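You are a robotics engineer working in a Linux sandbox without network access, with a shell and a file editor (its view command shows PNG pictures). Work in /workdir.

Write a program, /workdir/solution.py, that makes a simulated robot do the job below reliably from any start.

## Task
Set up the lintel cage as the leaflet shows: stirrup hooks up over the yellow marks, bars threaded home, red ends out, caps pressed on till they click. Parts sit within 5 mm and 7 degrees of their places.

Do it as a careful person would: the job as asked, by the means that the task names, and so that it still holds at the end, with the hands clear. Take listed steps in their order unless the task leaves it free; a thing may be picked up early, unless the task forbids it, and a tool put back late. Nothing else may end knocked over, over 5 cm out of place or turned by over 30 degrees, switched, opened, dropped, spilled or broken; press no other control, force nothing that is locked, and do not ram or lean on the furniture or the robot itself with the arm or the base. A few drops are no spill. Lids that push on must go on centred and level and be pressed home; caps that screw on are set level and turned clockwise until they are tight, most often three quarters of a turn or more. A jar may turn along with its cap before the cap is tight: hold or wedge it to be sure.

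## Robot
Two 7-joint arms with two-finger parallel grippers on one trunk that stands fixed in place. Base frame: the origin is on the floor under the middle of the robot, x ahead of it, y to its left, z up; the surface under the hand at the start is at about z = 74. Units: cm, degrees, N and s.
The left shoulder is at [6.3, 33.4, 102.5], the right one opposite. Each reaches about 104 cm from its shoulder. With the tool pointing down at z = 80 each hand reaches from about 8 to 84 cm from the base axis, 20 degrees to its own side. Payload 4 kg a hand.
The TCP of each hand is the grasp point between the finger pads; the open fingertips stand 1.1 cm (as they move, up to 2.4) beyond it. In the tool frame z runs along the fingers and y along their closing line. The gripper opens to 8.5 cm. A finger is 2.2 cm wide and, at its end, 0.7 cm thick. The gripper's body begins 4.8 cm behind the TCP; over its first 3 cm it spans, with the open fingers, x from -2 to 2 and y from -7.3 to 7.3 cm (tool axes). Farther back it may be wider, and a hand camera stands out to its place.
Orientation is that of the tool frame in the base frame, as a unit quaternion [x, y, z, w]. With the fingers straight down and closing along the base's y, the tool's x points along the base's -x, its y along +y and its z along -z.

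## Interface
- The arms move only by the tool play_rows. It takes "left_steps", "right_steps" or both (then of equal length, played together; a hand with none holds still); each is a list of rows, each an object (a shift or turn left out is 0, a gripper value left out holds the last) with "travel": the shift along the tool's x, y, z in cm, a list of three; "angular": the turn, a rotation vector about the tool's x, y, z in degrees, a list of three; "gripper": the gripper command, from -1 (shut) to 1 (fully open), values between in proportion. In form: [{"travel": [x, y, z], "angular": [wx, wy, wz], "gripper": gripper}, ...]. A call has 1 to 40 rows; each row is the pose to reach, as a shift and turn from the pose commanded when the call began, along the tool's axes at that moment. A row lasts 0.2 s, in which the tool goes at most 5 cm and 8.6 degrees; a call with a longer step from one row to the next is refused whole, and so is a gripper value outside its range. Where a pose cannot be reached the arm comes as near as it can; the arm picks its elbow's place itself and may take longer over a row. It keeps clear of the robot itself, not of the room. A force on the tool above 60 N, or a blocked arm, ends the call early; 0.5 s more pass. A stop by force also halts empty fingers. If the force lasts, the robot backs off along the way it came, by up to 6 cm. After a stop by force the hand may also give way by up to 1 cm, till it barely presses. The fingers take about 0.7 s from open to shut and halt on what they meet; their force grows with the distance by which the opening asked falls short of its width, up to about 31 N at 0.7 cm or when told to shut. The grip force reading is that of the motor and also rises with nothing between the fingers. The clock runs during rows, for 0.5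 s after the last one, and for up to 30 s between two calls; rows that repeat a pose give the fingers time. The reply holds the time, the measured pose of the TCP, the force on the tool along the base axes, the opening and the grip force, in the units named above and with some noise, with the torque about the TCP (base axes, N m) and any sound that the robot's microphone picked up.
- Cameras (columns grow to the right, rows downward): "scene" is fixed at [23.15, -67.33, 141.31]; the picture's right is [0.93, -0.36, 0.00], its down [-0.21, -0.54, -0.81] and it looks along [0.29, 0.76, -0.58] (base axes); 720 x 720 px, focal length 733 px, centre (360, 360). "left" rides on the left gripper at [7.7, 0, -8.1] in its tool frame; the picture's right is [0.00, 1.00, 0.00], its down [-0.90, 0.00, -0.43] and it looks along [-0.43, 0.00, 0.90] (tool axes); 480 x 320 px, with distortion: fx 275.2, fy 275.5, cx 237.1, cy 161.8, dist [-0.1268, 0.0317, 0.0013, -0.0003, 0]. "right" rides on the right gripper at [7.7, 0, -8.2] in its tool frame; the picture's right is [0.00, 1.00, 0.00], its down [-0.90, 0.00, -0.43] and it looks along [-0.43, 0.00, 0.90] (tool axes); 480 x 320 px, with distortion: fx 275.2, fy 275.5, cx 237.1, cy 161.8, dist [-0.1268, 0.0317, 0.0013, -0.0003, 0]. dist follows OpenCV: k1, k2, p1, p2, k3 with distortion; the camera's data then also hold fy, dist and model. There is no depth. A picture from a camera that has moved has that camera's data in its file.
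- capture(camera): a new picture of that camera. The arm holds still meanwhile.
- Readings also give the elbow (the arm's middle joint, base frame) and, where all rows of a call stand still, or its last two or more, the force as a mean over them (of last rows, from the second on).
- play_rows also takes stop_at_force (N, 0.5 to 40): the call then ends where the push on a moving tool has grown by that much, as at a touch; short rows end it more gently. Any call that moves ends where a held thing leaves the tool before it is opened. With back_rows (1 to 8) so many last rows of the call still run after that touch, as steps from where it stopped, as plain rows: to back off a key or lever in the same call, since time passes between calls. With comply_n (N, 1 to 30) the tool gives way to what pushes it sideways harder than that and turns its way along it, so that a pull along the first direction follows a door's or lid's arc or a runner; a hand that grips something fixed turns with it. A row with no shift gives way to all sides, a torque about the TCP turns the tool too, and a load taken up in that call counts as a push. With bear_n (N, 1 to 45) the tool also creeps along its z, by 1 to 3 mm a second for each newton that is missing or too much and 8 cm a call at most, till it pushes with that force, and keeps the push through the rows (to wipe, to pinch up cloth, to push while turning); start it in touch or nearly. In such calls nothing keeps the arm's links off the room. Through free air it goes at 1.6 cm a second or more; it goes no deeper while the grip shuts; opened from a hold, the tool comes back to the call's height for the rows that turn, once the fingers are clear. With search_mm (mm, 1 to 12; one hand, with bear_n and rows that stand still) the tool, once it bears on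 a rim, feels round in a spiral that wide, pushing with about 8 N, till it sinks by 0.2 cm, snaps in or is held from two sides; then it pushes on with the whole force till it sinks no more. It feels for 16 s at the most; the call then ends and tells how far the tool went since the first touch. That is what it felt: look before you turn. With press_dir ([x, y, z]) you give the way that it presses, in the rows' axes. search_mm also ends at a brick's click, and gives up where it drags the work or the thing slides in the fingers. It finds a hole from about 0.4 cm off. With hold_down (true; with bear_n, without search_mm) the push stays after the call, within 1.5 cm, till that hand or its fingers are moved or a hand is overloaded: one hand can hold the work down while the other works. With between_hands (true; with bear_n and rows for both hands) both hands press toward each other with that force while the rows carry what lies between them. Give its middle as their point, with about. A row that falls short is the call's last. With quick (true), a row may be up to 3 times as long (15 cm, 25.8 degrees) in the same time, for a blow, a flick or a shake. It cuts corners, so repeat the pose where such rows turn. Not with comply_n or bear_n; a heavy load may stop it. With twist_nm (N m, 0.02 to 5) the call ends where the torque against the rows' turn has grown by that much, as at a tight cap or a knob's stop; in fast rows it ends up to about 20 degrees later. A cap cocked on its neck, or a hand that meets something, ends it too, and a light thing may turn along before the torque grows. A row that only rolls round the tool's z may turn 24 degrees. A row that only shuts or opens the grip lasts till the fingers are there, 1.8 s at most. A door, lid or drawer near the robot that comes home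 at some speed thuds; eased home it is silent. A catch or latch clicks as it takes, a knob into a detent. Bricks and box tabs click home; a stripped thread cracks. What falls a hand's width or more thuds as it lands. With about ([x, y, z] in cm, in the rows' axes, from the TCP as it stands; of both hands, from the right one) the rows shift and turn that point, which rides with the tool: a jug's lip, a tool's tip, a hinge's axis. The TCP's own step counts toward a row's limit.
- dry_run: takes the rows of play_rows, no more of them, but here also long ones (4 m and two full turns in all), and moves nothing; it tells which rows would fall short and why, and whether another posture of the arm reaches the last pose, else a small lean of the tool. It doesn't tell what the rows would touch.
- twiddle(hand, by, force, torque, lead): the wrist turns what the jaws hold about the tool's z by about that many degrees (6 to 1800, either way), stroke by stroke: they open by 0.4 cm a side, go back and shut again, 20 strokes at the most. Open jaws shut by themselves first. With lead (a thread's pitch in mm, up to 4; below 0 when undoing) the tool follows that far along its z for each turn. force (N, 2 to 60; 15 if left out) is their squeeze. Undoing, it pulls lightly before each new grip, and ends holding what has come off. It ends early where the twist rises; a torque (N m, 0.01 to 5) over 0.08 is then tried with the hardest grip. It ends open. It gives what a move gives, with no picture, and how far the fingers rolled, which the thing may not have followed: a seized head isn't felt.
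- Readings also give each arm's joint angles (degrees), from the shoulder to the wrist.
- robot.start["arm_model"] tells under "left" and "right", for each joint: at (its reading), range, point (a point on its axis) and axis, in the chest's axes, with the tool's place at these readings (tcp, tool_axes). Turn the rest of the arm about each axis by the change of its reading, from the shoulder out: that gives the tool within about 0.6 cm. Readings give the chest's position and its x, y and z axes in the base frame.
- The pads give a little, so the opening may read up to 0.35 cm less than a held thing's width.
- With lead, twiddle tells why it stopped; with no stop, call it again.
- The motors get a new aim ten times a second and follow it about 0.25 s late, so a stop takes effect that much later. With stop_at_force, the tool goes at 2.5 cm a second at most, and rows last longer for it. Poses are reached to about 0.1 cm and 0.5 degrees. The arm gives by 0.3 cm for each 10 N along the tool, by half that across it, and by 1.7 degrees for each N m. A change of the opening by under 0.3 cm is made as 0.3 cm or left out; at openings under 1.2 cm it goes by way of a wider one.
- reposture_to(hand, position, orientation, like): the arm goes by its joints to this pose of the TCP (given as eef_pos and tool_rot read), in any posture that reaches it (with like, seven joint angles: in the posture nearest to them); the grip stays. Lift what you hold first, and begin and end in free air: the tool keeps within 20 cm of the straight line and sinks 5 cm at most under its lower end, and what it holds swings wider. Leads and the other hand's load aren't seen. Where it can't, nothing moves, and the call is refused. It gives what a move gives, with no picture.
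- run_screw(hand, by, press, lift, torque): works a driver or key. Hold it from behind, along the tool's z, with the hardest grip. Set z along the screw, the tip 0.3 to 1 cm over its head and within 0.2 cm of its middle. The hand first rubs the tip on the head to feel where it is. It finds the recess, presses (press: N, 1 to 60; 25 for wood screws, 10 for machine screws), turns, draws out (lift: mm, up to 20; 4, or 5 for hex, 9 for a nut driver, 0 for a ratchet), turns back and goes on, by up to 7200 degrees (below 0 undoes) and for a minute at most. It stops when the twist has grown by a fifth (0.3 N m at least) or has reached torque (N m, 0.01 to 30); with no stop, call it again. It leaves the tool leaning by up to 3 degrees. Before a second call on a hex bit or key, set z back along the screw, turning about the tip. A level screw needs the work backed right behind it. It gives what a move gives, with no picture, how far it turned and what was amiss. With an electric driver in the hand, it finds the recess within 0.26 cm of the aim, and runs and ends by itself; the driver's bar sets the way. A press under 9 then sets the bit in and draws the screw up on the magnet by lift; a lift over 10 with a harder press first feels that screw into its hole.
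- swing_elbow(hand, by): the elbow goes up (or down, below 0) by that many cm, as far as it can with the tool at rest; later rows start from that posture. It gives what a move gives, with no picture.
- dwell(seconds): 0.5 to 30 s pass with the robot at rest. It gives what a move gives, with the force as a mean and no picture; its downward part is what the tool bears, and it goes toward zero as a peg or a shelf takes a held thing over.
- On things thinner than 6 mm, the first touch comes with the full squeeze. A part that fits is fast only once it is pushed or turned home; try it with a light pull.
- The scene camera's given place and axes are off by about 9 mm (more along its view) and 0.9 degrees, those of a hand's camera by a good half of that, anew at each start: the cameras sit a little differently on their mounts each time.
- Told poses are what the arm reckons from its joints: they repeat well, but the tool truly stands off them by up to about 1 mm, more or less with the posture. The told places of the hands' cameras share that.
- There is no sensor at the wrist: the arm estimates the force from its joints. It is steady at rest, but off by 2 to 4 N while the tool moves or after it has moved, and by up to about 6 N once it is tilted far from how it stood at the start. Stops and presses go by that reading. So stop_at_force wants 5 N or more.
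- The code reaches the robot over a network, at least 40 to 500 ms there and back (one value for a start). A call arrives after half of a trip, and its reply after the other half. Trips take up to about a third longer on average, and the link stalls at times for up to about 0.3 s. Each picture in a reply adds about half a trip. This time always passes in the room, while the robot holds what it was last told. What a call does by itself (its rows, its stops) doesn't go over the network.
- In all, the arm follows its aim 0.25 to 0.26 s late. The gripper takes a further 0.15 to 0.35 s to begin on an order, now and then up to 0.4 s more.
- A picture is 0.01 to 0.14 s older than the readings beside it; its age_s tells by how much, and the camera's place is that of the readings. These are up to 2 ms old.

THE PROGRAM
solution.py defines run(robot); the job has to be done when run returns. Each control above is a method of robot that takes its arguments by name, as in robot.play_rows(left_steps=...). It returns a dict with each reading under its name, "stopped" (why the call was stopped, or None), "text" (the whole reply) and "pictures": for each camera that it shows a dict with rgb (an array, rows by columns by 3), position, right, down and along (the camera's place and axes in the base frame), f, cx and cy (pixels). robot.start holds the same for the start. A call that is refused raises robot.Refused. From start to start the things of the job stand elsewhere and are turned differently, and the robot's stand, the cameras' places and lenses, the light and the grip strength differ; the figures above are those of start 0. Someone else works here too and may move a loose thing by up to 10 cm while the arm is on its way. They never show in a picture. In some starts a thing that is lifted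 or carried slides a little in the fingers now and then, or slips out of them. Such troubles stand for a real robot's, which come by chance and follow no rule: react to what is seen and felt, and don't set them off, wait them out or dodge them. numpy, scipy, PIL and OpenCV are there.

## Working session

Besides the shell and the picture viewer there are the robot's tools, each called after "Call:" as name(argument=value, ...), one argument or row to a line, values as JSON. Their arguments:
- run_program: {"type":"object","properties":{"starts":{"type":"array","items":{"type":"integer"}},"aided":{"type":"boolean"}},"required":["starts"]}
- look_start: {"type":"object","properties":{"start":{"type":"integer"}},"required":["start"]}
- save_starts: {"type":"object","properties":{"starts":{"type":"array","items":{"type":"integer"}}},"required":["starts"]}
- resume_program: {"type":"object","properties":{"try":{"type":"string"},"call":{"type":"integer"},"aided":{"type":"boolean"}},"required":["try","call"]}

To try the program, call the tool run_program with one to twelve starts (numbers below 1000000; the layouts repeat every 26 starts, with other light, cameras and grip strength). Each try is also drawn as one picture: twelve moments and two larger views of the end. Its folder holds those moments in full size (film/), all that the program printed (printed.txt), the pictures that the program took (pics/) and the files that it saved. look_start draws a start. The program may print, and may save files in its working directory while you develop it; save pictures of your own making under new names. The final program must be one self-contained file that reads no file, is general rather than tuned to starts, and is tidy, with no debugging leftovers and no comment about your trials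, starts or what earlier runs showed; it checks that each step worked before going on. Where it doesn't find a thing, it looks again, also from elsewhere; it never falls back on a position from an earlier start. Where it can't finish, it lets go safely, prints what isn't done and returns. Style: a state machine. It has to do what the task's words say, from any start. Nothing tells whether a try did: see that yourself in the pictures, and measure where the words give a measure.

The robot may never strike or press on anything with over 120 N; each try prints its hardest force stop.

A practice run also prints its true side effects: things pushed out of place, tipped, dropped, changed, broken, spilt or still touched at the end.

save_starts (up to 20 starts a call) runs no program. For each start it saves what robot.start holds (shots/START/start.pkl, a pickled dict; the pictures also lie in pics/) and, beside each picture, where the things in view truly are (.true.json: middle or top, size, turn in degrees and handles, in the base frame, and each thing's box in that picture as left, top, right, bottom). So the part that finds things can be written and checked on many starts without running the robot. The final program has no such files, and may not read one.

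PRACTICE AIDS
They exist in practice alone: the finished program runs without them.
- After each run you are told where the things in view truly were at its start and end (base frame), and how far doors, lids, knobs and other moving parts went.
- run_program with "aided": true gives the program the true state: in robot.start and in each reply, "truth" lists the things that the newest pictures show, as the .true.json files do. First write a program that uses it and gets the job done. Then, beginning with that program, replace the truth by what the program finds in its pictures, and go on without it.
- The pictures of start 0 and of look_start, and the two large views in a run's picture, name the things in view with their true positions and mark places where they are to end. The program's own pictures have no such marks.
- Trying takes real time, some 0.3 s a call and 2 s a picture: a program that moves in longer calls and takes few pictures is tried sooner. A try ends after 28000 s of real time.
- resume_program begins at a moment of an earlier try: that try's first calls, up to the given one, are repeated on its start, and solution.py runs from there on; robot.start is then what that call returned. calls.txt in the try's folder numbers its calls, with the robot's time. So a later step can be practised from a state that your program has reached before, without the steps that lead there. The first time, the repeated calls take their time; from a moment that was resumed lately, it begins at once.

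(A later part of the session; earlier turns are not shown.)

```bash
cd /workdir && cat src/40_parts.py src/45_find.py src/50_room.py
```

```text
# ---------------------------------------------------------------------------- the parts

def tube_outline(points, tangents, radius, eye, layer):
    """The two sides of a tube as they show from an eye."""
    across = np.cross(tangents, unit(points - eye))
    outward = np.r_[unit(across), -unit(across)]
    outline = Outline(np.tile(points, (2, 1)) + radius * outward,
                      np.tile(np.broadcast_to(tangents, points.shape), (2, 1)),
                      outward, np.full(len(outward), layer))
    return outline.only(np.tile(np.linalg.norm(across, axis=1) > 0.1, 2))


def joined(*outlines):
    return Outline(*(np.concatenate([getattr(outline, name) for outline in outlines])
                     for name in ("points", "tangents", "outward", "layers")))


def axes_along(direction):
    """Axes whose y is a direction and whose x is level."""
    direction = unit(direction)
    level = unit(np.cross(direction, Z + 1e-4 * X))
    return np.stack([level, direction, np.cross(level, direction)], axis=-1)


def rings(profile, count):
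    """Points on circles about the y axis, each given by its y and its radius."""
    return np.array([(radius * np.cos(angle), y, radius * np.sin(angle))
                     for y, radius in profile for angle in np.arange(count) * 2 * np.pi / count])


def evenly(line, spacing, image):
    """Points along a line and its tangents there, evenly spaced along an image of the line."""
    lengths = np.r_[0, np.cumsum(np.linalg.norm(np.diff(image, axis=0), axis=1))]
    marks = np.arange(spacing / 2, lengths[-1], spacing)
    before, points, after = (np.stack([np.interp(marks + step, lengths, row) for row in line.T], axis=1)
                             for step in (-spacing / 3, 0.0, spacing / 3))
    return points, unit(after - before)


def stirrup_wire(spacing):
    """Points along a stirrup's wire, from the end of one hook to the end of the other, and tangents."""
    def bend(x, y, z, first, last):
        return [(x + 1.2 * np.cos(angle), y, z + 1.2 * np.sin(angle))
                for angle in np.radians(np.linspace(first, last, 10))]

    line = np.array(bend(-3, 0.28, 4, 225, 90) + bend(3, 0, 4, 90, 0) + bend(3, 0, -4, 0, -90)
                    + bend(-3, 0, -4, 270, 180) + bend(-3, -0.32, 4, 180, 45))
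    tail = np.array([2.0, 0.0, -2.0])
    line = np.vstack([line[0] + tail, line, line[-1] + tail])
    return evenly(line, spacing, line)


class Part:
    FLIPS = [np.eye(4)]

    def __init__(self, pose):
        self.pose = pose

    @staticmethod
    def strength(view, outline, scale, pixels, normals):
        """How clearly the outline shows at these pixels; from 1 on it counts."""
        return view.contrast(pixels, normals, outline.layers) / 5


class Stirrup(Part):
    """Its frame: x across it with the hooks at -x, y through it, z toward the hooks' end."""

    NAME = "stirrup"
    BOXES = [((-4.5, -0.3, -5.5), (4.5, 0.3, -4.9)), ((-4.5, -0.3, 4.9), (4.5, 0.45, 5.5)),
             ((-4.5, -0.5, -5.5), (-3.9, 0.3, 5.5)), ((3.9, -0.3, -5.5), (4.5, 0.3, 5.5)),
             ((-4.1, 0.0, 1.0), (-1.7, 0.6, 3.4)), ((-2.4, -0.6, 2.7), (0.0, 0.0, 5.1))]
    POINTS, TANGENTS = stirrup_wire(0.5)
    EXTENT = (4.2, 0.0, 7.0)
    FLIPS = [np.eye(4)] + [make_pose(rotation=turn(180 * axis)) for axis in (X, Y, Z)]

    @classmethod
    def outline(cls, eye):
        across = np.cross(cls.TANGENTS, unit(cls.POINTS - eye))
        outline = Outline(cls.POINTS, cls.TANGENTS, unit(across), np.zeros(len(across)))
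        return outline.only(np.linalg.norm(across, axis=1) > 0.3)

    @staticmethod
    def strength(view, outline, scale, pixels, normals):
        odds = view.wire_odds(pixels, normals, 0.3 * scale[:, None, None])
        return 2.5 + gaussian_filter1d(odds, 1.5, axis=1)

    @staticmethod
    def maps(view):
        return [view.wire_maps.max(axis=0), *view.wire_maps]

    @staticmethod
    def seeds(evidence, points, seen):
        """Poses from pairs of points where wires run toward a common corner."""
        directions = unit([steps for steps in itertools.product(range(-2, 3), repeat=3)
                           if steps > (0, 0, 0) and np.abs(steps).max() == 2])
        support = sum(evidence.at(points[:, None] + shift * directions, 1, directions, seen[..., None])
                      for shift in (-0.8, 0, 0.8))
        best = np.argsort(-support.max(axis=1))[:1500]
        points, tangents = points[best], directions[support[best].argmax(axis=1)]
        first, second = cKDTree(points).query_pairs(11.0, output_type="ndarray").T
        offset, normal = points[second] - points[first], np.cross(tangents[first], tangents[second])
        corner = ((np.linalg.norm(normal, axis=1) > 0.95) & (np.abs((offset * normal).sum(axis=1)) < 1)
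                  & (np.linalg.norm(np.cross(offset, tangents[first]), axis=1) > 2))
        chosen = RANDOM.permutation(np.flatnonzero(corner))[:5000]
        first, offset = first[chosen], offset[chosen]
        along = (offset * tangents[first]).sum(axis=1, keepdims=True) * tangents[first]
        sides = unit(1e-3 * tangents[first] - along), unit(offset - along)
        return np.concatenate([make_pose(points[first] + along + 4.2 * x + 5.2 * z,
                                         np.stack([x, np.cross(z, x), z], axis=-1))
                               for x, z in (sides, sides[::-1])])

    @classmethod
    def rate(cls, evidence, poses):
        ring = slice(10, -9, 2)
        return evidence.at(transform(poses, cls.POINTS[ring]), 1, rotate(poses, cls.TANGENTS[ring])).mean(axis=1)


class Bar(Part):
    """Its frame: y runs from the red end to the tip."""

    NAME = "bar"
    HALF = 19.5
    RED_LENGTH = 4.5
    BOXES = [((-0.55, -HALF, -0.55), (0.55, HALF, 0.55))]
    EXTENT = (0.0, HALF, 0.0)

    @classmethod
    def outline(cls, eye):
        radius, band = 0.53, cls.RED_LENGTH - cls.HALF
        facing = unit(eye * (1, 0, 1))
        across = np.cross(facing, Y)
        rows = [(y * Y + radius * (side * np.cos(angle) * facing + np.sin(angle) * across),
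                 np.cos(angle) * across - side * np.sin(angle) * facing, out * Y, layer)
                for y, out, side, layer in ((-cls.HALF, -1, np.sign(eye[1] + cls.HALF), RED),
                                            (band, 1, 1, RED),
                                            (cls.HALF, 1, np.sign(cls.HALF - eye[1]), STEEL))
                for angle in np.linspace(-0.5, 0.5, 5)]
        return joined(tube_outline(np.arange(0.4 - cls.HALF, band, 0.6)[:, None] * Y, Y, radius, eye, RED),
                      tube_outline(np.arange(band + 0.8, cls.HALF, 0.9)[:, None] * Y, Y, radius, eye, STEEL),
                      Outline(*(np.array(column) for column in zip(*rows))))

    @staticmethod
    def maps(view):
        return [np.clip(3 * view.layers[RED] - 60, 0, 100), np.clip(5 * view.layers[STEEL] - 40, 0, 100)]

    @classmethod
    def seeds(cls, evidence, points, seen):
        """Bars that run from a red point in any direction, most of them nearly level."""
        slopes = RANDOM.choice((0.0, 0.0, 0.1, 0.4), (30000, 1))
        directions = unit(RANDOM.normal(size=(30000, 3)) * (X + Y + slopes * Z))
        return make_pose(RANDOM.choice(points, 30000) + (cls.HALF - cls.RED_LENGTH / 2) * directions,
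                         axes_along(directions))

    @classmethod
    def rate(cls, evidence, poses):
        band = cls.RED_LENGTH - cls.HALF
        red, steel = (evidence.at(transform(poses, np.linspace(first, last, count)[:, None] * Y), layer)
                      for layer, (first, last, count) in enumerate([(0.2 - cls.HALF, band - 0.2, 6),
                                                                    (band + 0.5, cls.HALF - 0.3, 14)]))
        return np.sqrt(red.mean(axis=1) * steel.mean(axis=1))


class Cap(Part):
    """Its frame: y runs from the dome to the mouth of the socket."""

    NAME = "cap"
    HALF = 1.95
    BOXES = [((-1.9, -HALF, -1.9), (1.9, -0.65, 1.9)), ((-0.95, -0.65, -0.95), (0.95, HALF, 0.95))]
    EXTENT = (0.0, HALF, 0.0)
    STEM = rings([(-0.65, 0.925), (HALF, 0.925)], 24)
    HEAD = rings([(-0.65, 1.9), (-1.4, 1.9), (-1.8, 1.2), (-HALF, 0.5)], 24)

    @classmethod
    def outline(cls, eye):
        def flat(points):
            local = (eye - points) @ axes_along(eye)
            return np.float32(local[:, ::2] / local[:, 1:2] * np.linalg.norm(eye))

        rims = [body[cv2.convexHull(flat(body), returnPoints=False)[:, 0]] for body in (cls.STEM, cls.HEAD)]
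        outlines = []
        for rim, other in zip(rims, rims[::-1]):
            loop = np.r_[rim, rim[:1]]
            points, tangents = evenly(loop, 0.25, flat(loop))
            across = np.cross(tangents, points - eye)
            outward = unit(across * ((points - rim.mean(axis=0)) * across).sum(axis=1, keepdims=True))
            free = [cv2.pointPolygonTest(flat(other), point.tolist(), True) < -0.25 for point in flat(points)]
            outlines.append(Outline(points, tangents, outward, np.full(len(points), YELLOW)).only(free))
        return joined(*outlines)

    @staticmethod
    def maps(view):
        return [np.clip(3 * view.layers[YELLOW] - 60, 0, 100)]

    @staticmethod
    def seeds(evidence, points, seen):
        return make_pose(RANDOM.choice(points, 8000), axes_along(RANDOM.normal(size=(8000, 3))))

    @staticmethod
    def rate(evidence, poses):
        skin = np.r_[rings([(-1.1, 1.8)], 12), rings([(0.5, 0.85), (1.8, 0.85)], 5)]
        return evidence.at(transform(poses, skin)).mean(axis=1)


# ------------------------------------------------------------------------ finding parts

def fit(kind, guess, views, solids, spread=(1, 1, 1, 20, 20, 20), reach=0.6, pivot=None):
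    """Moves a part's outline onto the edges in the views.

    The guess may shift and turn about a pivot by about the spread. Gives the pose and the
    share of the visible outline that lies on edges.
    """
    pivot = guess if pivot is None else pivot
    local = inverse(pivot) @ guess

    def match(view, pose, reach):
        eye = transform(inverse(pose), place(view.pose))
        outline = kind.outline(eye)
        outline = outline.only(view.sees(transform(pose, outline.points)))
        framed = len(outline.points)
        outline = outline.only(view.sees(transform(pose, outline.points), solids))
        scale = view.focal[0] / np.linalg.norm(outline.points - eye, axis=1)
        pixels, normals = view.normals(outline.at(pose))
        found, strength = nearest_peaks(partial(kind.strength, view, outline, scale), pixels, normals,
                                        np.clip(reach * scale, 2, 20))
        normals = normals / np.hypot(0.9, 0.08 * scale)[:, None]
        good = strength > 1
        close = good & (np.abs(((found - pixels) * normals).sum(axis=1)) < 1)
        return view, outline.points[good], found[good], normals[good], (close.sum(), len(close), framed)

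    def misfit(values):
        pose = nudged(pivot, values) @ local
        return np.concatenate([((view.project(transform(pose, points))[0] - found) * normals).sum(axis=1)
                               for view, points, found, normals, _ in matches])

    values = np.zeros(6)
    for stage_reach in np.geomspace(reach, 0.15, int(3 + 4 * reach)):
        matches = [match(view, nudged(pivot, values) @ local, stage_reach) for view in views]
        values = adjust(misfit, values, np.divide(spread, 4), 4 * stage_reach)
    close, visible, framed = np.sum([counts for *_, counts in matches], axis=0)
    return nudged(pivot, values) @ local, close / max(visible, 0.55 * framed, 25)


class Evidence:
    """Maps of where one kind of part shows in several views, with the known ones blanked out."""

    def __init__(self, kind, views, known):
        self.views, self.maps = views, []
        for view in views:
            unexplained = np.ones(view.size[::-1], np.uint8)
            for pose, box in itertools.product(known, kind.BOXES):
                pixels, inside = view.project(surface(boxes_at(pose, [box])))
                if inside.any():
                    cv2.fillConvexPoly(unexplained, cv2.convexHull(np.int32(pixels[inside] + 0.5)), 0)
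            self.maps.append(np.uint8(kind.maps(view)) * unexplained)

    def at(self, points, layer=0, tangents=None, seen=None):
        """The mean of a map (0 to 1) over the views; tangents pick among maps for compass directions."""
        total, count = 0.0, 0.0
        for index, (view, maps) in enumerate(zip(self.views, self.maps)):
            pixels, inside = view.project(points)
            columns, rows = np.moveaxis(np.clip(pixels + 0.5, 0, view.size - 1).astype(int), -1, 0)
            layers = layer
            if tangents is not None:
                layers = layer + (compass_index(view.project(points + 0.1 * tangents)[0] - pixels) + 4) % 8
            inside = inside if seen is None else seen[index]
            total, count = total + maps[layers, rows, columns] * inside, count + inside
        return total / 100 / np.maximum(count, 3)


def rough_poses(kind, evidence, centre, solids):
    """The poses around a point that the evidence favours, the best first."""
    across, up = np.arange(-28, 28, 0.4), np.arange(BENCH_Z + 0.3, BENCH_Z + 16, 0.4)
    points = np.stack(np.meshgrid(centre[0] + across, centre[1] + across, up), axis=-1).reshape(-1, 3)
    points = points[np.argsort(-evidence.at(points))[:16000]]
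    seen = np.array([view.sees(points, solids) for view in evidence.views])
    likely = evidence.at(points, seen=seen) > 0.6
    if not likely.any():
        return []
    poses = kind.seeds(evidence, points[likely], seen[:, likely])

    def distinct(poses, count):
        shapes = axes(poses) * kind.EXTENT @ axes(poses).swapaxes(1, 2)
        marks = np.c_[place(poses), 0.7 * shapes.reshape(-1, 9)]
        order, kept = np.argsort(-kind.rate(evidence, poses)), []
        while len(order) and len(kept) < count:
            kept.append(order[0])
            order = order[np.linalg.norm(marks[order] - marks[order[0]], axis=1) > 0.9]
        return poses[kept]

    for count, size in ((300, 0.5), (200, 0.4), (120, 0.3), (80, 0.25), (50, 0.2), (40, 0.15), (30, 0.1)):
        changes = size * RANDOM.normal(size=(30, 6)) * np.repeat((1, 60 / max(kind.EXTENT)), 3)
        changes[0] = 0.0
        tries = nudged(distinct(poses, count)[:, None], changes)
        ratings = kind.rate(evidence, tries.reshape(-1, 4, 4)).reshape(-1, len(changes))
        poses = tries[np.arange(len(tries)), ratings.argmax(axis=1)]
    poses = distinct(poses, 14)
    return list(poses[kind.rate(evidence, poses) > 0.45])


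def search(kind, count, views, centre, solids, known):
    """The poses of up to so many parts of a kind around a point, apart from the known ones."""
    found, candidates = [], []
    while len(found) < count:
        evidence, fresh = Evidence(kind, views, known + found), not candidates
        others = solids + [boxes_at(pose, kind.BOXES) for pose in found]
        candidates = candidates or rough_poses(kind, evidence, centre, others)
        candidates.sort(key=lambda pose: -kind.rate(evidence, pose[None])[0])
        fits = [fit(kind, pose @ flip, views, others, reach=0.45) for pose in candidates[:2] for flip in kind.FLIPS]
        pose, share = max(fits, key=lambda result: result[1], default=(None, 0.0))
        TRACE("search", kind.NAME, fresh, np.array([share for _, share in fits]), None if pose is None else (place(pose), kind.rate(evidence, pose[None])))
        if share > 0.55 and kind.rate(evidence, pose[None])[0] > 0.45:
            found.append(pose)
        elif fresh:
            break
        else:
            candidates = []
    return found


# ---------------------------------------------------------------------------- the bench

def surface(solid, spacing=0.6):
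    """Points that cover the faces of a solid's boxes."""
    frame, lows, highs = solid
    points = []
    for low, high in zip(lows, highs):
        counts = np.ceil((high - low) / spacing).astype(int) + 1
        grid = np.stack(np.meshgrid(*map(np.linspace, low, high, counts)), axis=-1).reshape(-1, 3)
        points.append(grid[((grid == low) | (grid == high)).any(axis=1)])
    return transform(frame, np.concatenate(points))


def clearance(solids, obstacles):
    """How far the solids stay from the obstacle points and from the bench top, up to 3 cm."""
    least = 3.0
    for frame, lows, highs in solids:
        up = frame[2, :3]
        lowest = frame[2, 3] + np.minimum(lows * up, highs * up).sum(axis=1).min()
        local = (obstacles - place(frame)) @ axes(frame)
        for axis in (1, 0, 2):
            local = local[(local[:, axis] > lows[:, axis].min() - least)
                          & (local[:, axis] < highs[:, axis].max() + least)]
        outside = np.maximum(lows[:, None] - local, local - highs[:, None]).max(axis=2)
        least = min(lowest - BENCH_Z, outside.min(initial=least))
    return least


class Bench:
    """What stands on the bench, and how the hands get about above it."""

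    SAFE_Z = 106.0

    def __init__(self):
        self.fixtures = []
        self.fixture_points = np.zeros((0, 3))
        self.parts = []

    def add_fixture(self, solid, spacing=0.6):
        self.fixtures.append(solid)
        self.fixture_points = np.r_[self.fixture_points, surface(solid, spacing)]

    def part_solids(self, *left_out):
        return [boxes_at(part.pose, part.BOXES) for part in self.parts
                if part.pose is not None and part not in left_out]

    def solids(self, *left_out):
        return self.fixtures + self.part_solids(*left_out)

    def obstacles(self, arm, *left_out):
        """Points on all that an arm must not touch."""
        return np.concatenate([self.fixture_points]
                              + [surface(solid) for solid in self.part_solids(*left_out)]
                              + [surface(solid, 2.0) for solid in arm.other.solids(arm.other.pose)])

    def route(self, arm, goal, halfway):
        """The lowest clear way to the goal: up, across by way of the halfway axes, and down."""
        obstacles, start = self.obstacles(arm), arm.aim

        def free(waypoints, margin):
            return all(clearance(arm.solids(pose), obstacles) > margin
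                       for first, second in zip(waypoints, waypoints[1:])
                       for pose in between(first, second, 1.2, 4.0))

        def raised(pose, height):
            return shifted(pose, max(0.0, height - pose[2, 3]) * Z)

        tight = min(1.2, *(clearance(arm.solids(pose), obstacles) for pose in (start, goal))) - 0.4
        for height in np.arange(min(start[2, 3], goal[2, 3]), 135.0, 1.5):
            top, end = raised(start, height), raised(goal, height)
            across = [top, make_pose((place(top) + place(end)) / 2, halfway), end]
            if free(across, 1.0) and free([start, top], tight) and free([end, goal], tight):
                return across + [goal]
        raise Setback(f"no clear way for the {arm.side} hand")

    def travel(self, arm, goal, joints=None):
        """Takes a hand through free air to a pose, and the arm into an easy posture."""
        kinematics = arm.kinematics
        joints = kinematics.posture(goal) if joints is None else joints
        if joints is None:
            raise Setback(f"out of the {arm.side} arm's reach")
        halfway = axes(arm.aim) @ turn(turn_vector(axes(arm.aim).T @ axes(goal)) / 2)
        if abs(joints[6] - arm.joints[6]) > 120:
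            by_joints = axes(kinematics.forward((arm.joints + joints) / 2)[0])
            fingers = unit(arm.aim[:3, 2] + goal[:3, 2])
            halfway = turn(np.degrees(np.cross(by_joints[:, 2], fingers))) @ by_joints
        waypoints = self.route(arm, goal, halfway)
        poses = [pose for first, second in zip([arm.aim] + waypoints, waypoints)
                 for pose in between(first, second, 6.0, 15.0)]
        reached = kinematics.track(arm.joints, poses)
        if (reached is None or np.abs(reached - joints).max() > 70
                or kinematics.strain(reached) > kinematics.strain(joints) + 1.5):
            above = [shifted(pose, max(0.0, self.SAFE_Z - pose[2, 3]) * Z) for pose in (arm.aim, goal)]
            above_joints = kinematics.solve(above[1], joints)
            arm.follow(above[:1])
            arm.reposture(above[1], joints if above_joints is None else above_joints)
            waypoints = [goal]
        arm.move(waypoints)

    def viewpoint(self, arm, eye, target):
        """The handiest tool pose that puts the arm's camera at the eye, looking at the target."""
        along = unit(target - eye)
        right = unit(np.cross(along, Z + 0.01 * X))
        camera = make_pose(eye, np.array([right, np.cross(along, right), along]).T)
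        obstacles, best = self.obstacles(arm), (np.inf, None)
        for roll in range(0, 360, 30):
            pose = nudged(camera, (0, 0, 0, 0, 0, roll)) @ inverse(CAMERA_IN_TOOL)
            if pose[2, 2] > -0.3 or clearance(arm.solids(pose), obstacles) < 2.5:
                continue
            joints = arm.kinematics.posture(pose)
            if joints is not None:
                cost = arm.kinematics.strain(joints) + np.abs(joints - arm.joints).max() / 120
                best = min(best, (cost, pose), key=lambda choice: choice[0])
        return best[1]

    def look(self, arm, target, offsets):
        """Pictures of a target from those of the offsets that the arm's camera can get to."""
        views = []
        for offset in offsets:
            pose = self.viewpoint(arm, target + offset, target)
            if pose is not None:
                self.travel(arm, pose)
                views.append(arm.look())
        return views
```

```bash
cd /workdir && cat dev/off.py dev/d1.py dev/rec.py dev/build.sh dev/t14.py dev/t15.py dev/ana.py dev/calls.py; ls runs
```

```text
# offline helpers: loads src/*.py into this namespace
import glob, pickle, json, time, sys, os
sys.path.insert(0,'/workdir/dev')
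from mont import montage
for _f in sorted(glob.glob('/workdir/src/*.py')): exec(compile(open(_f).read(),_f,'exec'))
np.set_printoptions(suppress=True, precision=2, linewidth=190)
REF = np.array([[40.0,30.7],[40,25.7],[40,20.7],[40,15.7],[39.9,10.7],[35.9,-18.1],[39.8,-18.1],[43.8,-18.2],[47.9,-18.2],[65.9,-11.2],[65.9,-19],[65.8,-26.8],[65.8,-34.6]])
def layout(n):
    th={}
    for c in ['scene','left','right']:
        for t in json.load(open(f'/workdir/shots/{n%26}/pics/000_{c}.true.json'))['things']: th[(t['name'],tuple(t['centre']))]=t
    return [t for nm in ['lintel stirrup','red-ended bar','mushroom cap'] for k,t in th.items() if k[0]==nm]
def true_jig(n):
    P=np.array([t['centre'][:2] for t in layout(n)]); a=REF-REF.mean(0); b=P-P.mean(0)
    th=np.degrees(np.arctan2((a[:,0]*b[:,1]-a[:,1]*b[:,0]).sum(),(a*b).sum()))
    return make_pose(np.r_[P.mean(0)+turn(th*Z)[:2,:2]@([57.48,17.72]-REF.mean(0)),77.5],turn((th-.17)*Z))
TRACE=lambda *a:None
def diff(a,b):
    d=inverse(a)@b; return np.r_[place(d),turn_vector(axes(d))]
class FakeRobot:
    Refused=RuntimeError
    def __init__(s,start): s.start=start
def pair(link):
    a={h:Arm(link,h) for h in('left','right')}; a['left'].other,a['right'].other=a['right'],a['left']; return a
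def load(d):
    """views of a recorded run, each with .i (call index) and .truth"""
    L=pickle.load(open(d+'/rec.pkl','rb')); link=Link(FakeRobot(L[0][2])); arms=pair(link); V=[]
    for i,(n,kw,r) in enumerate(L):
        if 'time' in r: link.readings=r
        if n=='capture' and kw['camera']!='scene':
            v=View(r['pictures'][kw['camera']],arms[kw['camera']]); v.i=i; v.truth=r.get('truth') or link.readings.get('truth'); v.readings=link.readings; V.append(v)
    return L,arms,V
def bgr(v,sc=1): return cv2.resize(np.ascontiguousarray(v.rgb[...,::-1].astype(np.uint8)),None,fx=sc,fy=sc,interpolation=cv2.INTER_CUBIC)
def dots(im,v,P,sc=1,col=(0,255,0),r=1):
    uv,ok=v.project(P)
    for u in uv[ok]: cv2.circle(im,tuple(np.round((u+.5)*sc-.5).astype(int)),r,col,-1)
    return im
def d1(d):
    """a d1.py data run: calibrated views in groups"""
    L,A,V=load(d); side=''.join(v.arm.side[0] for v in V)
    a=side.index('l'); b=side.index('r',a); c=side.index('l',b)
    f=d+'/cal.pkl'
    if not os.path.exists(f):
        v0=View(L[0][2]['pictures']['left'],pair(Link(FakeRobot(L[0][2])))['left']); jig,_=calibrate(spot_jig(v0)[1],[v0])
        jig,m=calibrate(jig,V[a:c]); pickle.dump((jig,A['left'].mount,A['right'].mount),open(f,'wb'))
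    jig,A['left'].mount,A['right'].mount=pickle.load(open(f,'rb'))
    e=side.index('r',c+18)
    for arm in A.values(): arm.tint=np.median([v.tint for v in V[a:c] if v.arm is arm],0)
    return dict(L=L,A=A,V=V,jig=jig,zone=V[:a],left=V[a:b],right=V[b:c],s0=V[c:c+8],s1=V[c+8:c+16],s2=V[c+16:c+18],drop=V[c+18:e-1],obs=V[e-1],bar=V[e:e+4],cap=V[e+4:e+8],zone2=V[e+8:],n=int(d.split('start')[1]))
D1=sorted(glob.glob('/workdir/runs/012_*'))+['/workdir/runs/011_start2']
def crop(v,p,kind,half=4,size=300,layer=None):
    u=v.project(place(p))[0]; s=275/np.linalg.norm(place(p)-place(v.pose)); k=size/(2*half*s); M=np.array([[k,0,size/2-k*u[0]],[0,k,size/2-k*u[1]]])
    im=cv2.warpAffine(bgr(v) if layer is None else g8(v.layers[layer],0,130),M,(size,size),flags=cv2.INTER_CUBIC)
    for q in v.project(kind.outline(transform(inverse(p),place(v.pose))).at(p).points)[0]: cv2.circle(im,tuple(np.round(M@np.r_[q,1]).astype(int)),1,(255,255,255) if layer is not None else (255,0,0),-1)
    return im
def g8(a,lo,hi): return cv2.applyColorMap(np.clip((a-lo)/(hi-lo)*255,0,255).astype(np.uint8),cv2.COLORMAP_TURBO)
import builtins, traceback
LOG = open('log.txt', 'w')
np.set_printoptions(suppress=True, precision=2, linewidth=190)
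def print(*a): builtins.print(*a, file=LOG, flush=True)
REF = np.array([[40.0,30.7],[40,25.7],[40,20.7],[40,15.7],[39.9,10.7],[35.9,-18.1],[39.8,-18.1],[43.8,-18.2],[47.9,-18.2],[65.9,-11.2],[65.9,-19],[65.8,-26.8],[65.8,-34.6]])
AROUND=np.array([(-4,-20,25),(-4,0,32),(14,0,29),(-4,20,25),(-18,0,26)],float)
class P:
    def __init__(s,pose,B): s.pose=pose; s.BOXES=B
def run(robot):
    try: main(robot)
    except Exception: print(traceback.format_exc()); builtins.print('EXC')
def main(robot):
    link=Link(robot); L,R=Arm(link,'left'),Arm(link,'right'); L.other,R.other=R,L
    rng=np.random.default_rng(int(abs(L.pose[0,3])*1000))
    v0=View(robot.start['pictures']['left'],L); s,jig=spot_jig(v0); jig,_=calibrate(jig,[v0]); L.mount=np.zeros(6)
    def bench():
        B=Bench(); B.add_fixture(boxes_at(jig,JIG_BOXES)); B.add_fixture(boxes_at(nudged(jig,(13,0,-3.5,0,35,0)),[((0,-46,0),(.5,18,33))]),1.5); return B
    B=bench(); B.add_fixture(boxes_at(jig,[((-30,-60,8),(12,20,8.5))]),1.5)
    J=lambda *p: transform(jig,p)
    V=B.look(R,J(-6,-40,-1),rotate(jig,1.2*AROUND[::-1]))
    VL=B.look(L,J(-8,0,3),rotate(jig,AROUND))
    B.travel(L,make_pose(J(-14,20,28),tool_axes(180)))
    VR=B.look(R,J(0,-8,5),rotate(jig,[(-14,-12,28),(4,-18,26),(0,-28,12),(-16,-28,20)]))
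    jig,m=calibrate(jig,VL+VR); print('jig',place(jig),turn_vector(axes(jig)),np.array(m),L.mount,R.mount,marked_sides(jig,VL+VR))
    yaw=turn_vector(axes(jig))[2]; B=bench()
    def near(name,p):
        c=[t for t in link.readings['truth']+robot.start['truth'] if name in t['name']]
        q=np.array(min(c,key=lambda t:np.linalg.norm(np.array(t['centre'])-p))['centre'])
        return q if np.linalg.norm(q-p)<1.5 else p
    at=lambda p: make_pose(p,axes(jig))
    S=[P(at(near('stirrup',J(-17.5,y,2.75))),[((-4.5,-.5,-5.5),(4.5,.5,5.5))]) for y in (13,8,3,-2,-7)]
    Bs=[P(at(near('bar',J(x,-35.9,-1.4))),[((-.55,-19.5,-.55),(.55,19.5,.55))]) for x in (-9.5,-13.6,-17.6,-21.5)]
    C=[P(at(near('cap',J(8.5,y,-1.1))),[((-1.9,-1.95,-1.9),(1.9,1.95,1.9))]) for y in (-28.9,-36.7,-44.5,-52.3)]
    B.parts=S+Bs+C
    def pick(arm,part,g,op,lift):
        B.travel(arm,shifted(g,5*Z)); arm.look(); arm.open_to(op); arm.move([g],1.5); arm.open_to(0)
        arm.load,arm.load_in_tool=part,inverse(g)@part.pose; part.pose=None; arm.follow([shifted(g,lift)],2); arm.look()
    def drop(arm,goal):
        f=rng.uniform(.1,1); p=between(arm.aim,goal,.3,1); arm.follow([p[int(f*(len(p)-1))]]); print('drop',f); arm.open_to(8.5); arm.load=None; arm.follow([shifted(arm.aim,8*Z)])
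    for i in (0,1,2):
        k=4-i; sg=1 if k%2==0 else -1; part=S[i]
        lean=10 if place(jig)[0]>67 else 0
        g=part.pose@make_pose((.7,.05,6.35),tool_axes(177.6 if sg>0 else -2.4,-lean))
        pick(L,part,g,2.8,9*Z if sg>0 else 11.5*Z)
        seat=jig@make_pose((0,SLOT_Y[k],5.55),turn((0 if sg>0 else 180)*Z))@inverse(L.load_in_tool)
        if i==2: L.follow([shifted(L.aim,3.2*Z)]); drop(L,shifted(seat,9*Z)); break
        B.travel(L,shifted(seat,6.5*Z)); L.look(); R.look()
        ok=L.follow([seat],.5,guard=10); print('seated',ok,L.joints); L.look(); R.look(); L.open_to(2.8); part.pose=seat@L.load_in_tool; L.load=None
        L.follow([shifted(seat,5*Z)]); L.open_to(8.5); L.look(); R.look()
    B.travel(R,make_pose(J(-12,-42,24),tool_axes(90+yaw,30)))
    B.look(L,J(-8,0,1),rotate(jig,AROUND))
    B.look(L,J(0,-21,5),rotate(jig,[(-24,6,19)]))
    T=tool_axes(90,30); hx,hz=rng.choice(HOLE_X),rng.choice(HOLE_Z)
    part=Bs[rng.integers(4)]; pick(R,part,part.pose@make_pose(-4.2*Y-1.3*T[:,2],T),3,4*Z-3*axes(jig)[:,1]); back=R.aim
    B.travel(R,jig@make_pose((hx,-19.2-19.5,hz))@inverse(R.load_in_tool)); R.look(); L.look(); drop(R,back)
    part=C[rng.integers(4)]; pick(R,part,part.pose@make_pose(-1.05*Y-1.3*T[:,2],T),5.5,5*Z); back=R.aim
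    B.travel(R,jig@make_pose((hx,-25.5,max(hz,3)))@inverse(R.load_in_tool)); R.look(); L.look(); drop(R,back)
    B.travel(L,make_pose(J(-14,12,28),tool_axes(180)))
    B.look(R,J(-4,-38,-1),rotate(jig,1.2*AROUND[::-1]))
    print('done',link.readings['time'])


# ---- development recorder ----
import pickle as _pickle, traceback as _tb, sys as _sys
class _Rec:
    def __init__(s, r): s._r = r; s.start = r.start; s.Refused = r.Refused; s.log = [('start', {}, r.start)]
    def __getattr__(s, n):
        def f(**kw):
            try: r = getattr(s._r, n)(**kw)
            except s.Refused as e:
                s.log.append((n, kw, {'refused': str(e)})); raise
            s.log.append((n, kw, r)); return r
        return f
_run = run
def run(robot):
    r = _Rec(robot)
    try: _run(r)
    finally: _pickle.dump(r.log, open('rec.pkl', 'wb'))
#!/bin/bash
# usage: build.sh [extra dev files...]   (no args: final program)
cd /workdir; cat src/*.py "$@" > solution.py; python -m py_compile solution.py && wc -l solution.py
exec(open('dev/off.py').read())
TRACE=lambda *a:print('     ',*a) if VERB else SH.append(a[3].max() if len(a[3]) else 0)
VERB=len(sys.argv)>1
for d in (D1 if not VERB else [f'runs/012_start{sys.argv[1]}']):
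    old=pickle.load(open(d+'/cal.pkl','rb')); os.remove(d+'/cal.pkl')
    g=d1(d); j=g['jig']; T=layout(g['n']); sol=[boxes_at(j,JIG_BOXES)]; print(g['n'],'cal change',diff(old[0],j),g['A']['left'].mount-old[1])
    end=[t for v in g['zone2'] for t in v.truth]
    for kind,n,V,c,tr in((Stirrup,5,g['left'],(-8,0,0),T[:5]),(Bar,4,g['zone'],(-6,-40,0),T[5:9]),(Cap,4,g['zone'],(-6,-40,0),T[9:]),(Bar,4,g['zone2'],(-6,-40,0),end),(Cap,4,g['zone2'],(-6,-40,0),end)):
        SH=[];t=time.time(); F=search(kind,n,V,transform(j,c),sol,[]); C=np.array([t['centre'] for t in tr])
        e=np.array([rotate(inverse(j),place(f)-C[np.linalg.norm(C-place(f),axis=1).argmin()]) for f in F]).reshape(-1,3)
        print('  ',kind.NAME,len(F),round(time.time()-t,1),np.array(SH),'err',e.mean(0),np.abs(e).max(0,initial=0),'dir',np.array([np.degrees(np.arccos(np.clip(f[:3,1]@j[:3,1],-1,1))) for f in F]).round(1))
exec(open('dev/off.py').read())
from scipy.optimize import least_squares
# 1: lens test on the jig with all views of the run
outline,faces,middles=jig_outline()
for d in D1:
    g=d1(d); j=g['jig']; res=[]
    for name,V in(('cal',g['left']+g['right']),('all',[v for v in g['V'] if v not in g['s0'][3::2]+g['s1'][3::2]])):
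        M=[]
        for v in V:
            e=outline.at(j); fac=(unit(place(v.pose)-e.points)*rotate(j,faces)).sum(1)>.3
            there=(e.layers==DARK)|(np.sign(middles[:,0])==np.where(np.round(middles[:,1]/5.5)%2==0,-1,1))
            i=np.flatnonzero(fac&there&v.sees(e.points,[boxes_at(j,JIG_BOXES)])); px,n=v.normals(e.only(i))
            f,c=nearest_peaks(partial(v.contrast,layers=e.layers[i]),px,n,3); ok=c>12; M.append((v,i[ok],f[ok],n[ok]))
        for lens in (0,1):
            def mis(x):
                P=transform(nudged(j,x[:6]),outline.points); o=[]
                for v,i,f,n in M:
                    y=x[6:15] if v.arm.side=='left' else x[15:24]
                    u=v.project(P[i],nudged(v.told,y[:6]))[0]; u=(u-v.centre)*(1+y[6]/100)+v.centre+y[7:9]; o.append(((u-f)*n).sum(1))
                return np.concatenate(o+[x[3:5]*100]+[x[k:k+3]*(.3 if lens else 300) for k in(12,21)])
            r=least_squares(mis,np.r_[np.zeros(6),g['A']['left'].mount,0,0,0,g['A']['right'].mount,0,0,0],loss='cauchy',f_scale=.5)
            if name=='all' or not lens: print(g['n'],name,lens,'%.3f'%np.median(np.abs(r.fun)),diff(true_jig(g['n']),nudged(j,r.x[:6]))[[0,1,2,5]],r.x[6:15],r.x[15:])
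import sys, pickle, numpy as np
from scipy.spatial.transform import Rotation as Rot
np.set_printoptions(suppress=True, precision=2, linewidth=170)
STD=('stopped','text','time','truth','pictures','taken','arm_model')
for d in sys.argv[1:]:
    print('==',d); L=pickle.load(open(d+'/rec.pkl','rb')); known=[]; held={}
    for i,(n,kw,r) in enumerate(L):
        ex={k:v for k,v in r.items() if k not in STD and not k.startswith(('left','right','chest','stopped'))}
        if ex: print(i,r.get('time'),ex)
        if r.get('stopped') and 'as was asked' not in r['stopped']: print(i,r['time'],r['stopped'][:150])
        if 'time' not in r or 'truth' not in r: continue
        T=[t for t in r['truth']]; hs=[]
        for h in('left','right'):
            p=np.array(r[h+'_eef_pos']);R=Rot.from_quat(r[h+'_tool_rot']).as_matrix()
            if r[h+'_gripper_force']>15 and T:
                w=r[h+'_width'];nm='stirrup' if w<.8 else 'bar' if w<1.5 else 'cap'
                c=[t for t in T if nm in t['name']]
                if w<.3 and held.get(h) is not None: print(i,r['time'],h,'EMPTY');held[h]=None
                if not c or w<.3: continue
                ref=held.get(h)
                if ref is None: t=min(c,key=lambda t:np.linalg.norm((R.T@(t['centre']-p))*[.1 if nm=='bar' else 1,3,.1 if nm=='bar' else 1])+(abs(t['centre'][2]-p[2]) if nm=='bar' else 0))
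                else: t=min(c,key=lambda t:np.linalg.norm(R.T@(t['centre']-p)-ref))
                l=R.T@(t['centre']-p); hs.append(t)
                if ref is not None and np.linalg.norm(l-ref)>.3: print(i,r['time'],h,nm,'in hand moved',l-ref,'tilt',t['tilt'],'w',w,t['centre'])
                held[h]=l
            else: held[h]=None
        for t in T:
            dd=[np.linalg.norm(np.array(t['centre'])-k['centre']) for k in known if k['name']==t['name']]
            if i and t not in hs and dd and min(dd)>.6: print(i,r['time'],'NEW PLACE',t['name'],t['centre'],t['yaw'],t['tilt'])
        known=(known+T)[-400:]
exec(open('/workdir/dev/off.py').read())
L=pickle.load(open(sys.argv[1]+'/rec.pkl','rb')); a,b=(int(sys.argv[2]),int(sys.argv[3])) if len(sys.argv)>2 else (0,9999)
n0=int(sys.argv[1].rstrip('/').split('start')[1]); j=true_jig(n0)
for i,(n,kw,r) in enumerate(L):
    if not a<=i<b: continue
    h=kw.get('hand') or kw.get('camera') or ('left' if 'left_steps' in kw else 'right')
    if 'time' not in r: print(i,n,h,r.get('refused','')); continue
    st=kw.get(h+'_steps',[])
    print(i,r['time'],n[:6],h[0],len(st),'G' if 'stop_at_force' in kw else '',transform(inverse(j),r[h+'_eef_pos']),'w',r[h+'_width'],'F',np.round(r[h+'_wrist_force']),np.round(r[h+'_joint angles']).astype(int),(r.get('stopped') or '')[:50],r.get('heard',''))
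003_start3
004_start3
005_start3
006_start3
007_start3
008_start1
008_start15
008_start16
008_start20
008_start25
008_start4
008_start6
008_start8
009_start6
010_start6
011_start11
011_start2
012_start11
012_start13
012_start17
012_start18
012_start21
012_start24
012_start5
012_start7
012_start9
```

```bash
cd /workdir && cat dev/e3.py; ls runs/012_start5 runs/012_start5/pics | head -80
```

```text
REF = np.array([[40.0,30.7],[40,25.7],[40,20.7],[40,15.7],[39.9,10.7],[35.9,-18.1],[39.8,-18.1],[43.8,-18.2],[47.9,-18.2],[65.9,-11.2],[65.9,-19],[65.8,-26.8],[65.8,-34.6]])
import builtins
LOG = open('log.txt', 'w')
def print(*a): builtins.print(*a, file=LOG, flush=True)
def run(robot):
    g = Rig(robot); L, Rt = 'left', 'right'
    T = robot.start['truth']
    if len([t for t in T if t['name'] != 'leaflet']) != 13: builtins.print('truth short'); return
    P = np.array([t['centre'][:2] for t in T[:13]]); a = REF - REF.mean(0); b = P - P.mean(0)
    th = np.degrees(np.arctan2((a[:, 0] * b[:, 1] - a[:, 1] * b[:, 0]).sum(), (a * b).sum()))
    yaw = th - .17; RJ = rz(yaw); o = np.r_[P.mean(0) + rz(th)[:2, :2] @ ([57.48, 17.72] - REF.mean(0)), 77.5]
    J = lambda *p: o + RJ @ np.array(p, float); up = np.array([0, 0, 1.]); Y = RJ[:, 1]
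    def near(name, p, say=True):
        c = [t for t in g.last.get('truth', []) if name in t['name']]
        if not c: return None
        t = min(c, key=lambda t: np.linalg.norm(np.array(t['centre']) - p))
        print('   TRUTH', name, np.round(RJ.T @ (t['centre'] - o), 2), 'off', np.round(RJ.T @ (t['centre'] - p), 2), 'yaw', round(t['yaw'] - yaw, 1), t['tilt'], t['foot_top_z'], {k: v for k, v in g.last.items() if 'sound' in k or 'hear' in k})
        return np.array(t['centre'])
    post(g, Rt, J(-12, -45, 20), tool(90 + yaw, 30))
    for k in range(5):
        c = np.array(T[4 - k]['centre']); ty = 177.6 if k % 2 == 0 else -2.4
        gp = c + RJ @ [.7, 0.03, 6.35]
        post(g, L, gp + 8 * up, tool(ty + yaw)); c = near('stirrup', c); gp = c + RJ @ [.7, 0.03, 6.35]
        g.go(L, gp + 3 * up, grip=-.35, hold=2); g.go(L, gp, step=1.5); g.go(L, grip=-1)
        g.go(L, gp + 10.5 * up, step=2); near('stirrup', c + 10.5 * up)
        s = 1 if k % 2 == 0 else -1; y = (k - 2) * 5.5
        tp = J(.7 * s, y + .1 * s, 11.9)
        if k % 2: g.go(L, gp + 17 * up); post(g, L, gp + 17 * up, tool(177.6 + yaw))
        g.go(L, J(-14, y, 19)); g.go(L, tp + 7 * up); near('stirrup', J(0, y, 12.52))
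        g.go(L, tp + .1 * up, step=.5, stop_at_force=10); near('stirrup', J(0, y, 5.52))
        g.go(L, grip=-.35); g.go(L, tp + 6 * up); near('stirrup', J(0, y, 5.52))
    post(g, L, J(-14, 12, 18), tool(35 + yaw, 15)); g.shot(L); g.shot('scene')
    R = tool(90 + yaw, 30); z = R[:, 2]
    for row, hz in enumerate((1.3, 9.57)):
        for i, hx in enumerate((3.125, -3.125)):
            c = np.array(T[8 - 2 * row - i]['centre']); gp = c - 4.2 * Y - 1.3 * z
            post(g, Rt, gp + 7 * up, R); c = near('bar', c); gp = c - 4.2 * Y - 1.3 * z
            g.go(Rt, gp + 3 * up, grip=-.3, hold=2); g.go(Rt, gp, step=1.5); g.go(Rt, grip=-1)
            g.go(Rt, gp + 5 * up - 3 * Y, step=2)
            at = lambda tip, d: J(hx, tip - d, hz) - 1.3 * z
            g.go(Rt, at(-19.5, 23.7) + 1.5 * up); g.go(Rt, at(-18.5, 23.7)); near('bar', J(hx, -38, hz))
            g.go(Rt, at(-8, 23.7), step=1, stop_at_force=12); near('bar', J(hx, -27.5, hz))
            g.go(Rt, at(3.7, 23.7), step=1, stop_at_force=12); near('bar', J(hx, -15.8, hz))
            g.go(Rt, grip=-.3); c = near('bar', J(hx, -15.8, hz)); tip = (c - o) @ Y + 19.5
            g.go(Rt, at(tip, 37.4)); g.shot(Rt, 'regrip'); g.go(Rt, grip=-1); near('bar', J(hx, -15.8, hz))
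            g.go(Rt, at(14, 37.4), step=1, stop_at_force=12); near('bar', J(hx, -5.5, hz)); g.shot(L, 'far')
            g.go(Rt, at(17.6, 37.4), step=.3, stop_at_force=12); near('bar', J(hx, -2.5, hz))
            g.go(Rt, grip=-.3); g.go(Rt, g.cmd[Rt][0] + 5 * up - 3 * Y); near('bar', J(hx, -2.5, hz))
        for i, hx in enumerate((3.125, -3.125)):
            c = np.array(T[9 + 2 * row + i]['centre']); gp = c - 1.05 * Y - 1.3 * z
            post(g, Rt, gp + 7 * up - 2 * Y, R); c = near('cap', c); gp = c - 1.05 * Y - 1.3 * z
            g.go(Rt, gp + 4 * up, grip=.3, hold=2); g.go(Rt, gp, step=1.5); g.go(Rt, grip=-1)
            g.go(Rt, gp + 5 * up, step=2); near('cap', c + 5 * up)
            e = (near('bar', J(hx, -2.5, hz)) - o) @ Y - 19.5
            at = lambda mouth: J(hx, mouth - 3, hz) - 1.3 * z
            g.go(Rt, at(e - 2) + 1.5 * up); g.go(Rt, at(e - .7)); near('cap', J(hx, e - 2.65, hz)); g.shot(Rt, 'cap')
            g.go(Rt, at(e + 3.2), step=.2, stop_at_force=40); near('cap', J(hx, e, hz)); print(g.last['text'][-300:])
            g.go(Rt, grip=.1); g.go(Rt, g.cmd[Rt][0] + 5 * up - 3 * Y); near('cap', J(hx, e, hz)); g.shot(Rt, 'on')
    g.save()
runs/012_start5:
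cal.pkl
calls.txt
film
film.png
log.txt
pics
printed.txt
rec.pkl
solution.py

runs/012_start5/pics:
000_left.json
000_left.png
000_right.json
000_right.png
000_scene.json
000_scene.png
002_right.json
002_right.png
005_right.json
005_right.png
007_right.json
007_right.png
010_right.json
010_right.png
015_right.json
015_right.png
017_left.json
017_left.png
020_left.json
020_left.png
022_left.json
022_left.png
025_left.json
025_left.png
030_left.json
030_left.png
034_right.json
034_right.png
037_right.json
037_right.png
042_right.json
042_right.png
044_right.json
044_right.png
047_left.json
047_left.png
053_left.json
053_left.png
055_left.json
055_left.png
056_right.json
056_right.png
059_left.json
059_left.png
060_right.json
060_right.png
064_left.json
064_left.png
065_right.json
065_right.png
071_left.json
071_left.png
077_left.json
077_left.png
080_left.json
080_left.png
081_right.json
081_right.png
083_left.json
083_left.png
084_right.json
084_right.png
089_left.json
089_left.png
090_right.json
090_right.png
092_left.json
092_left.png
```

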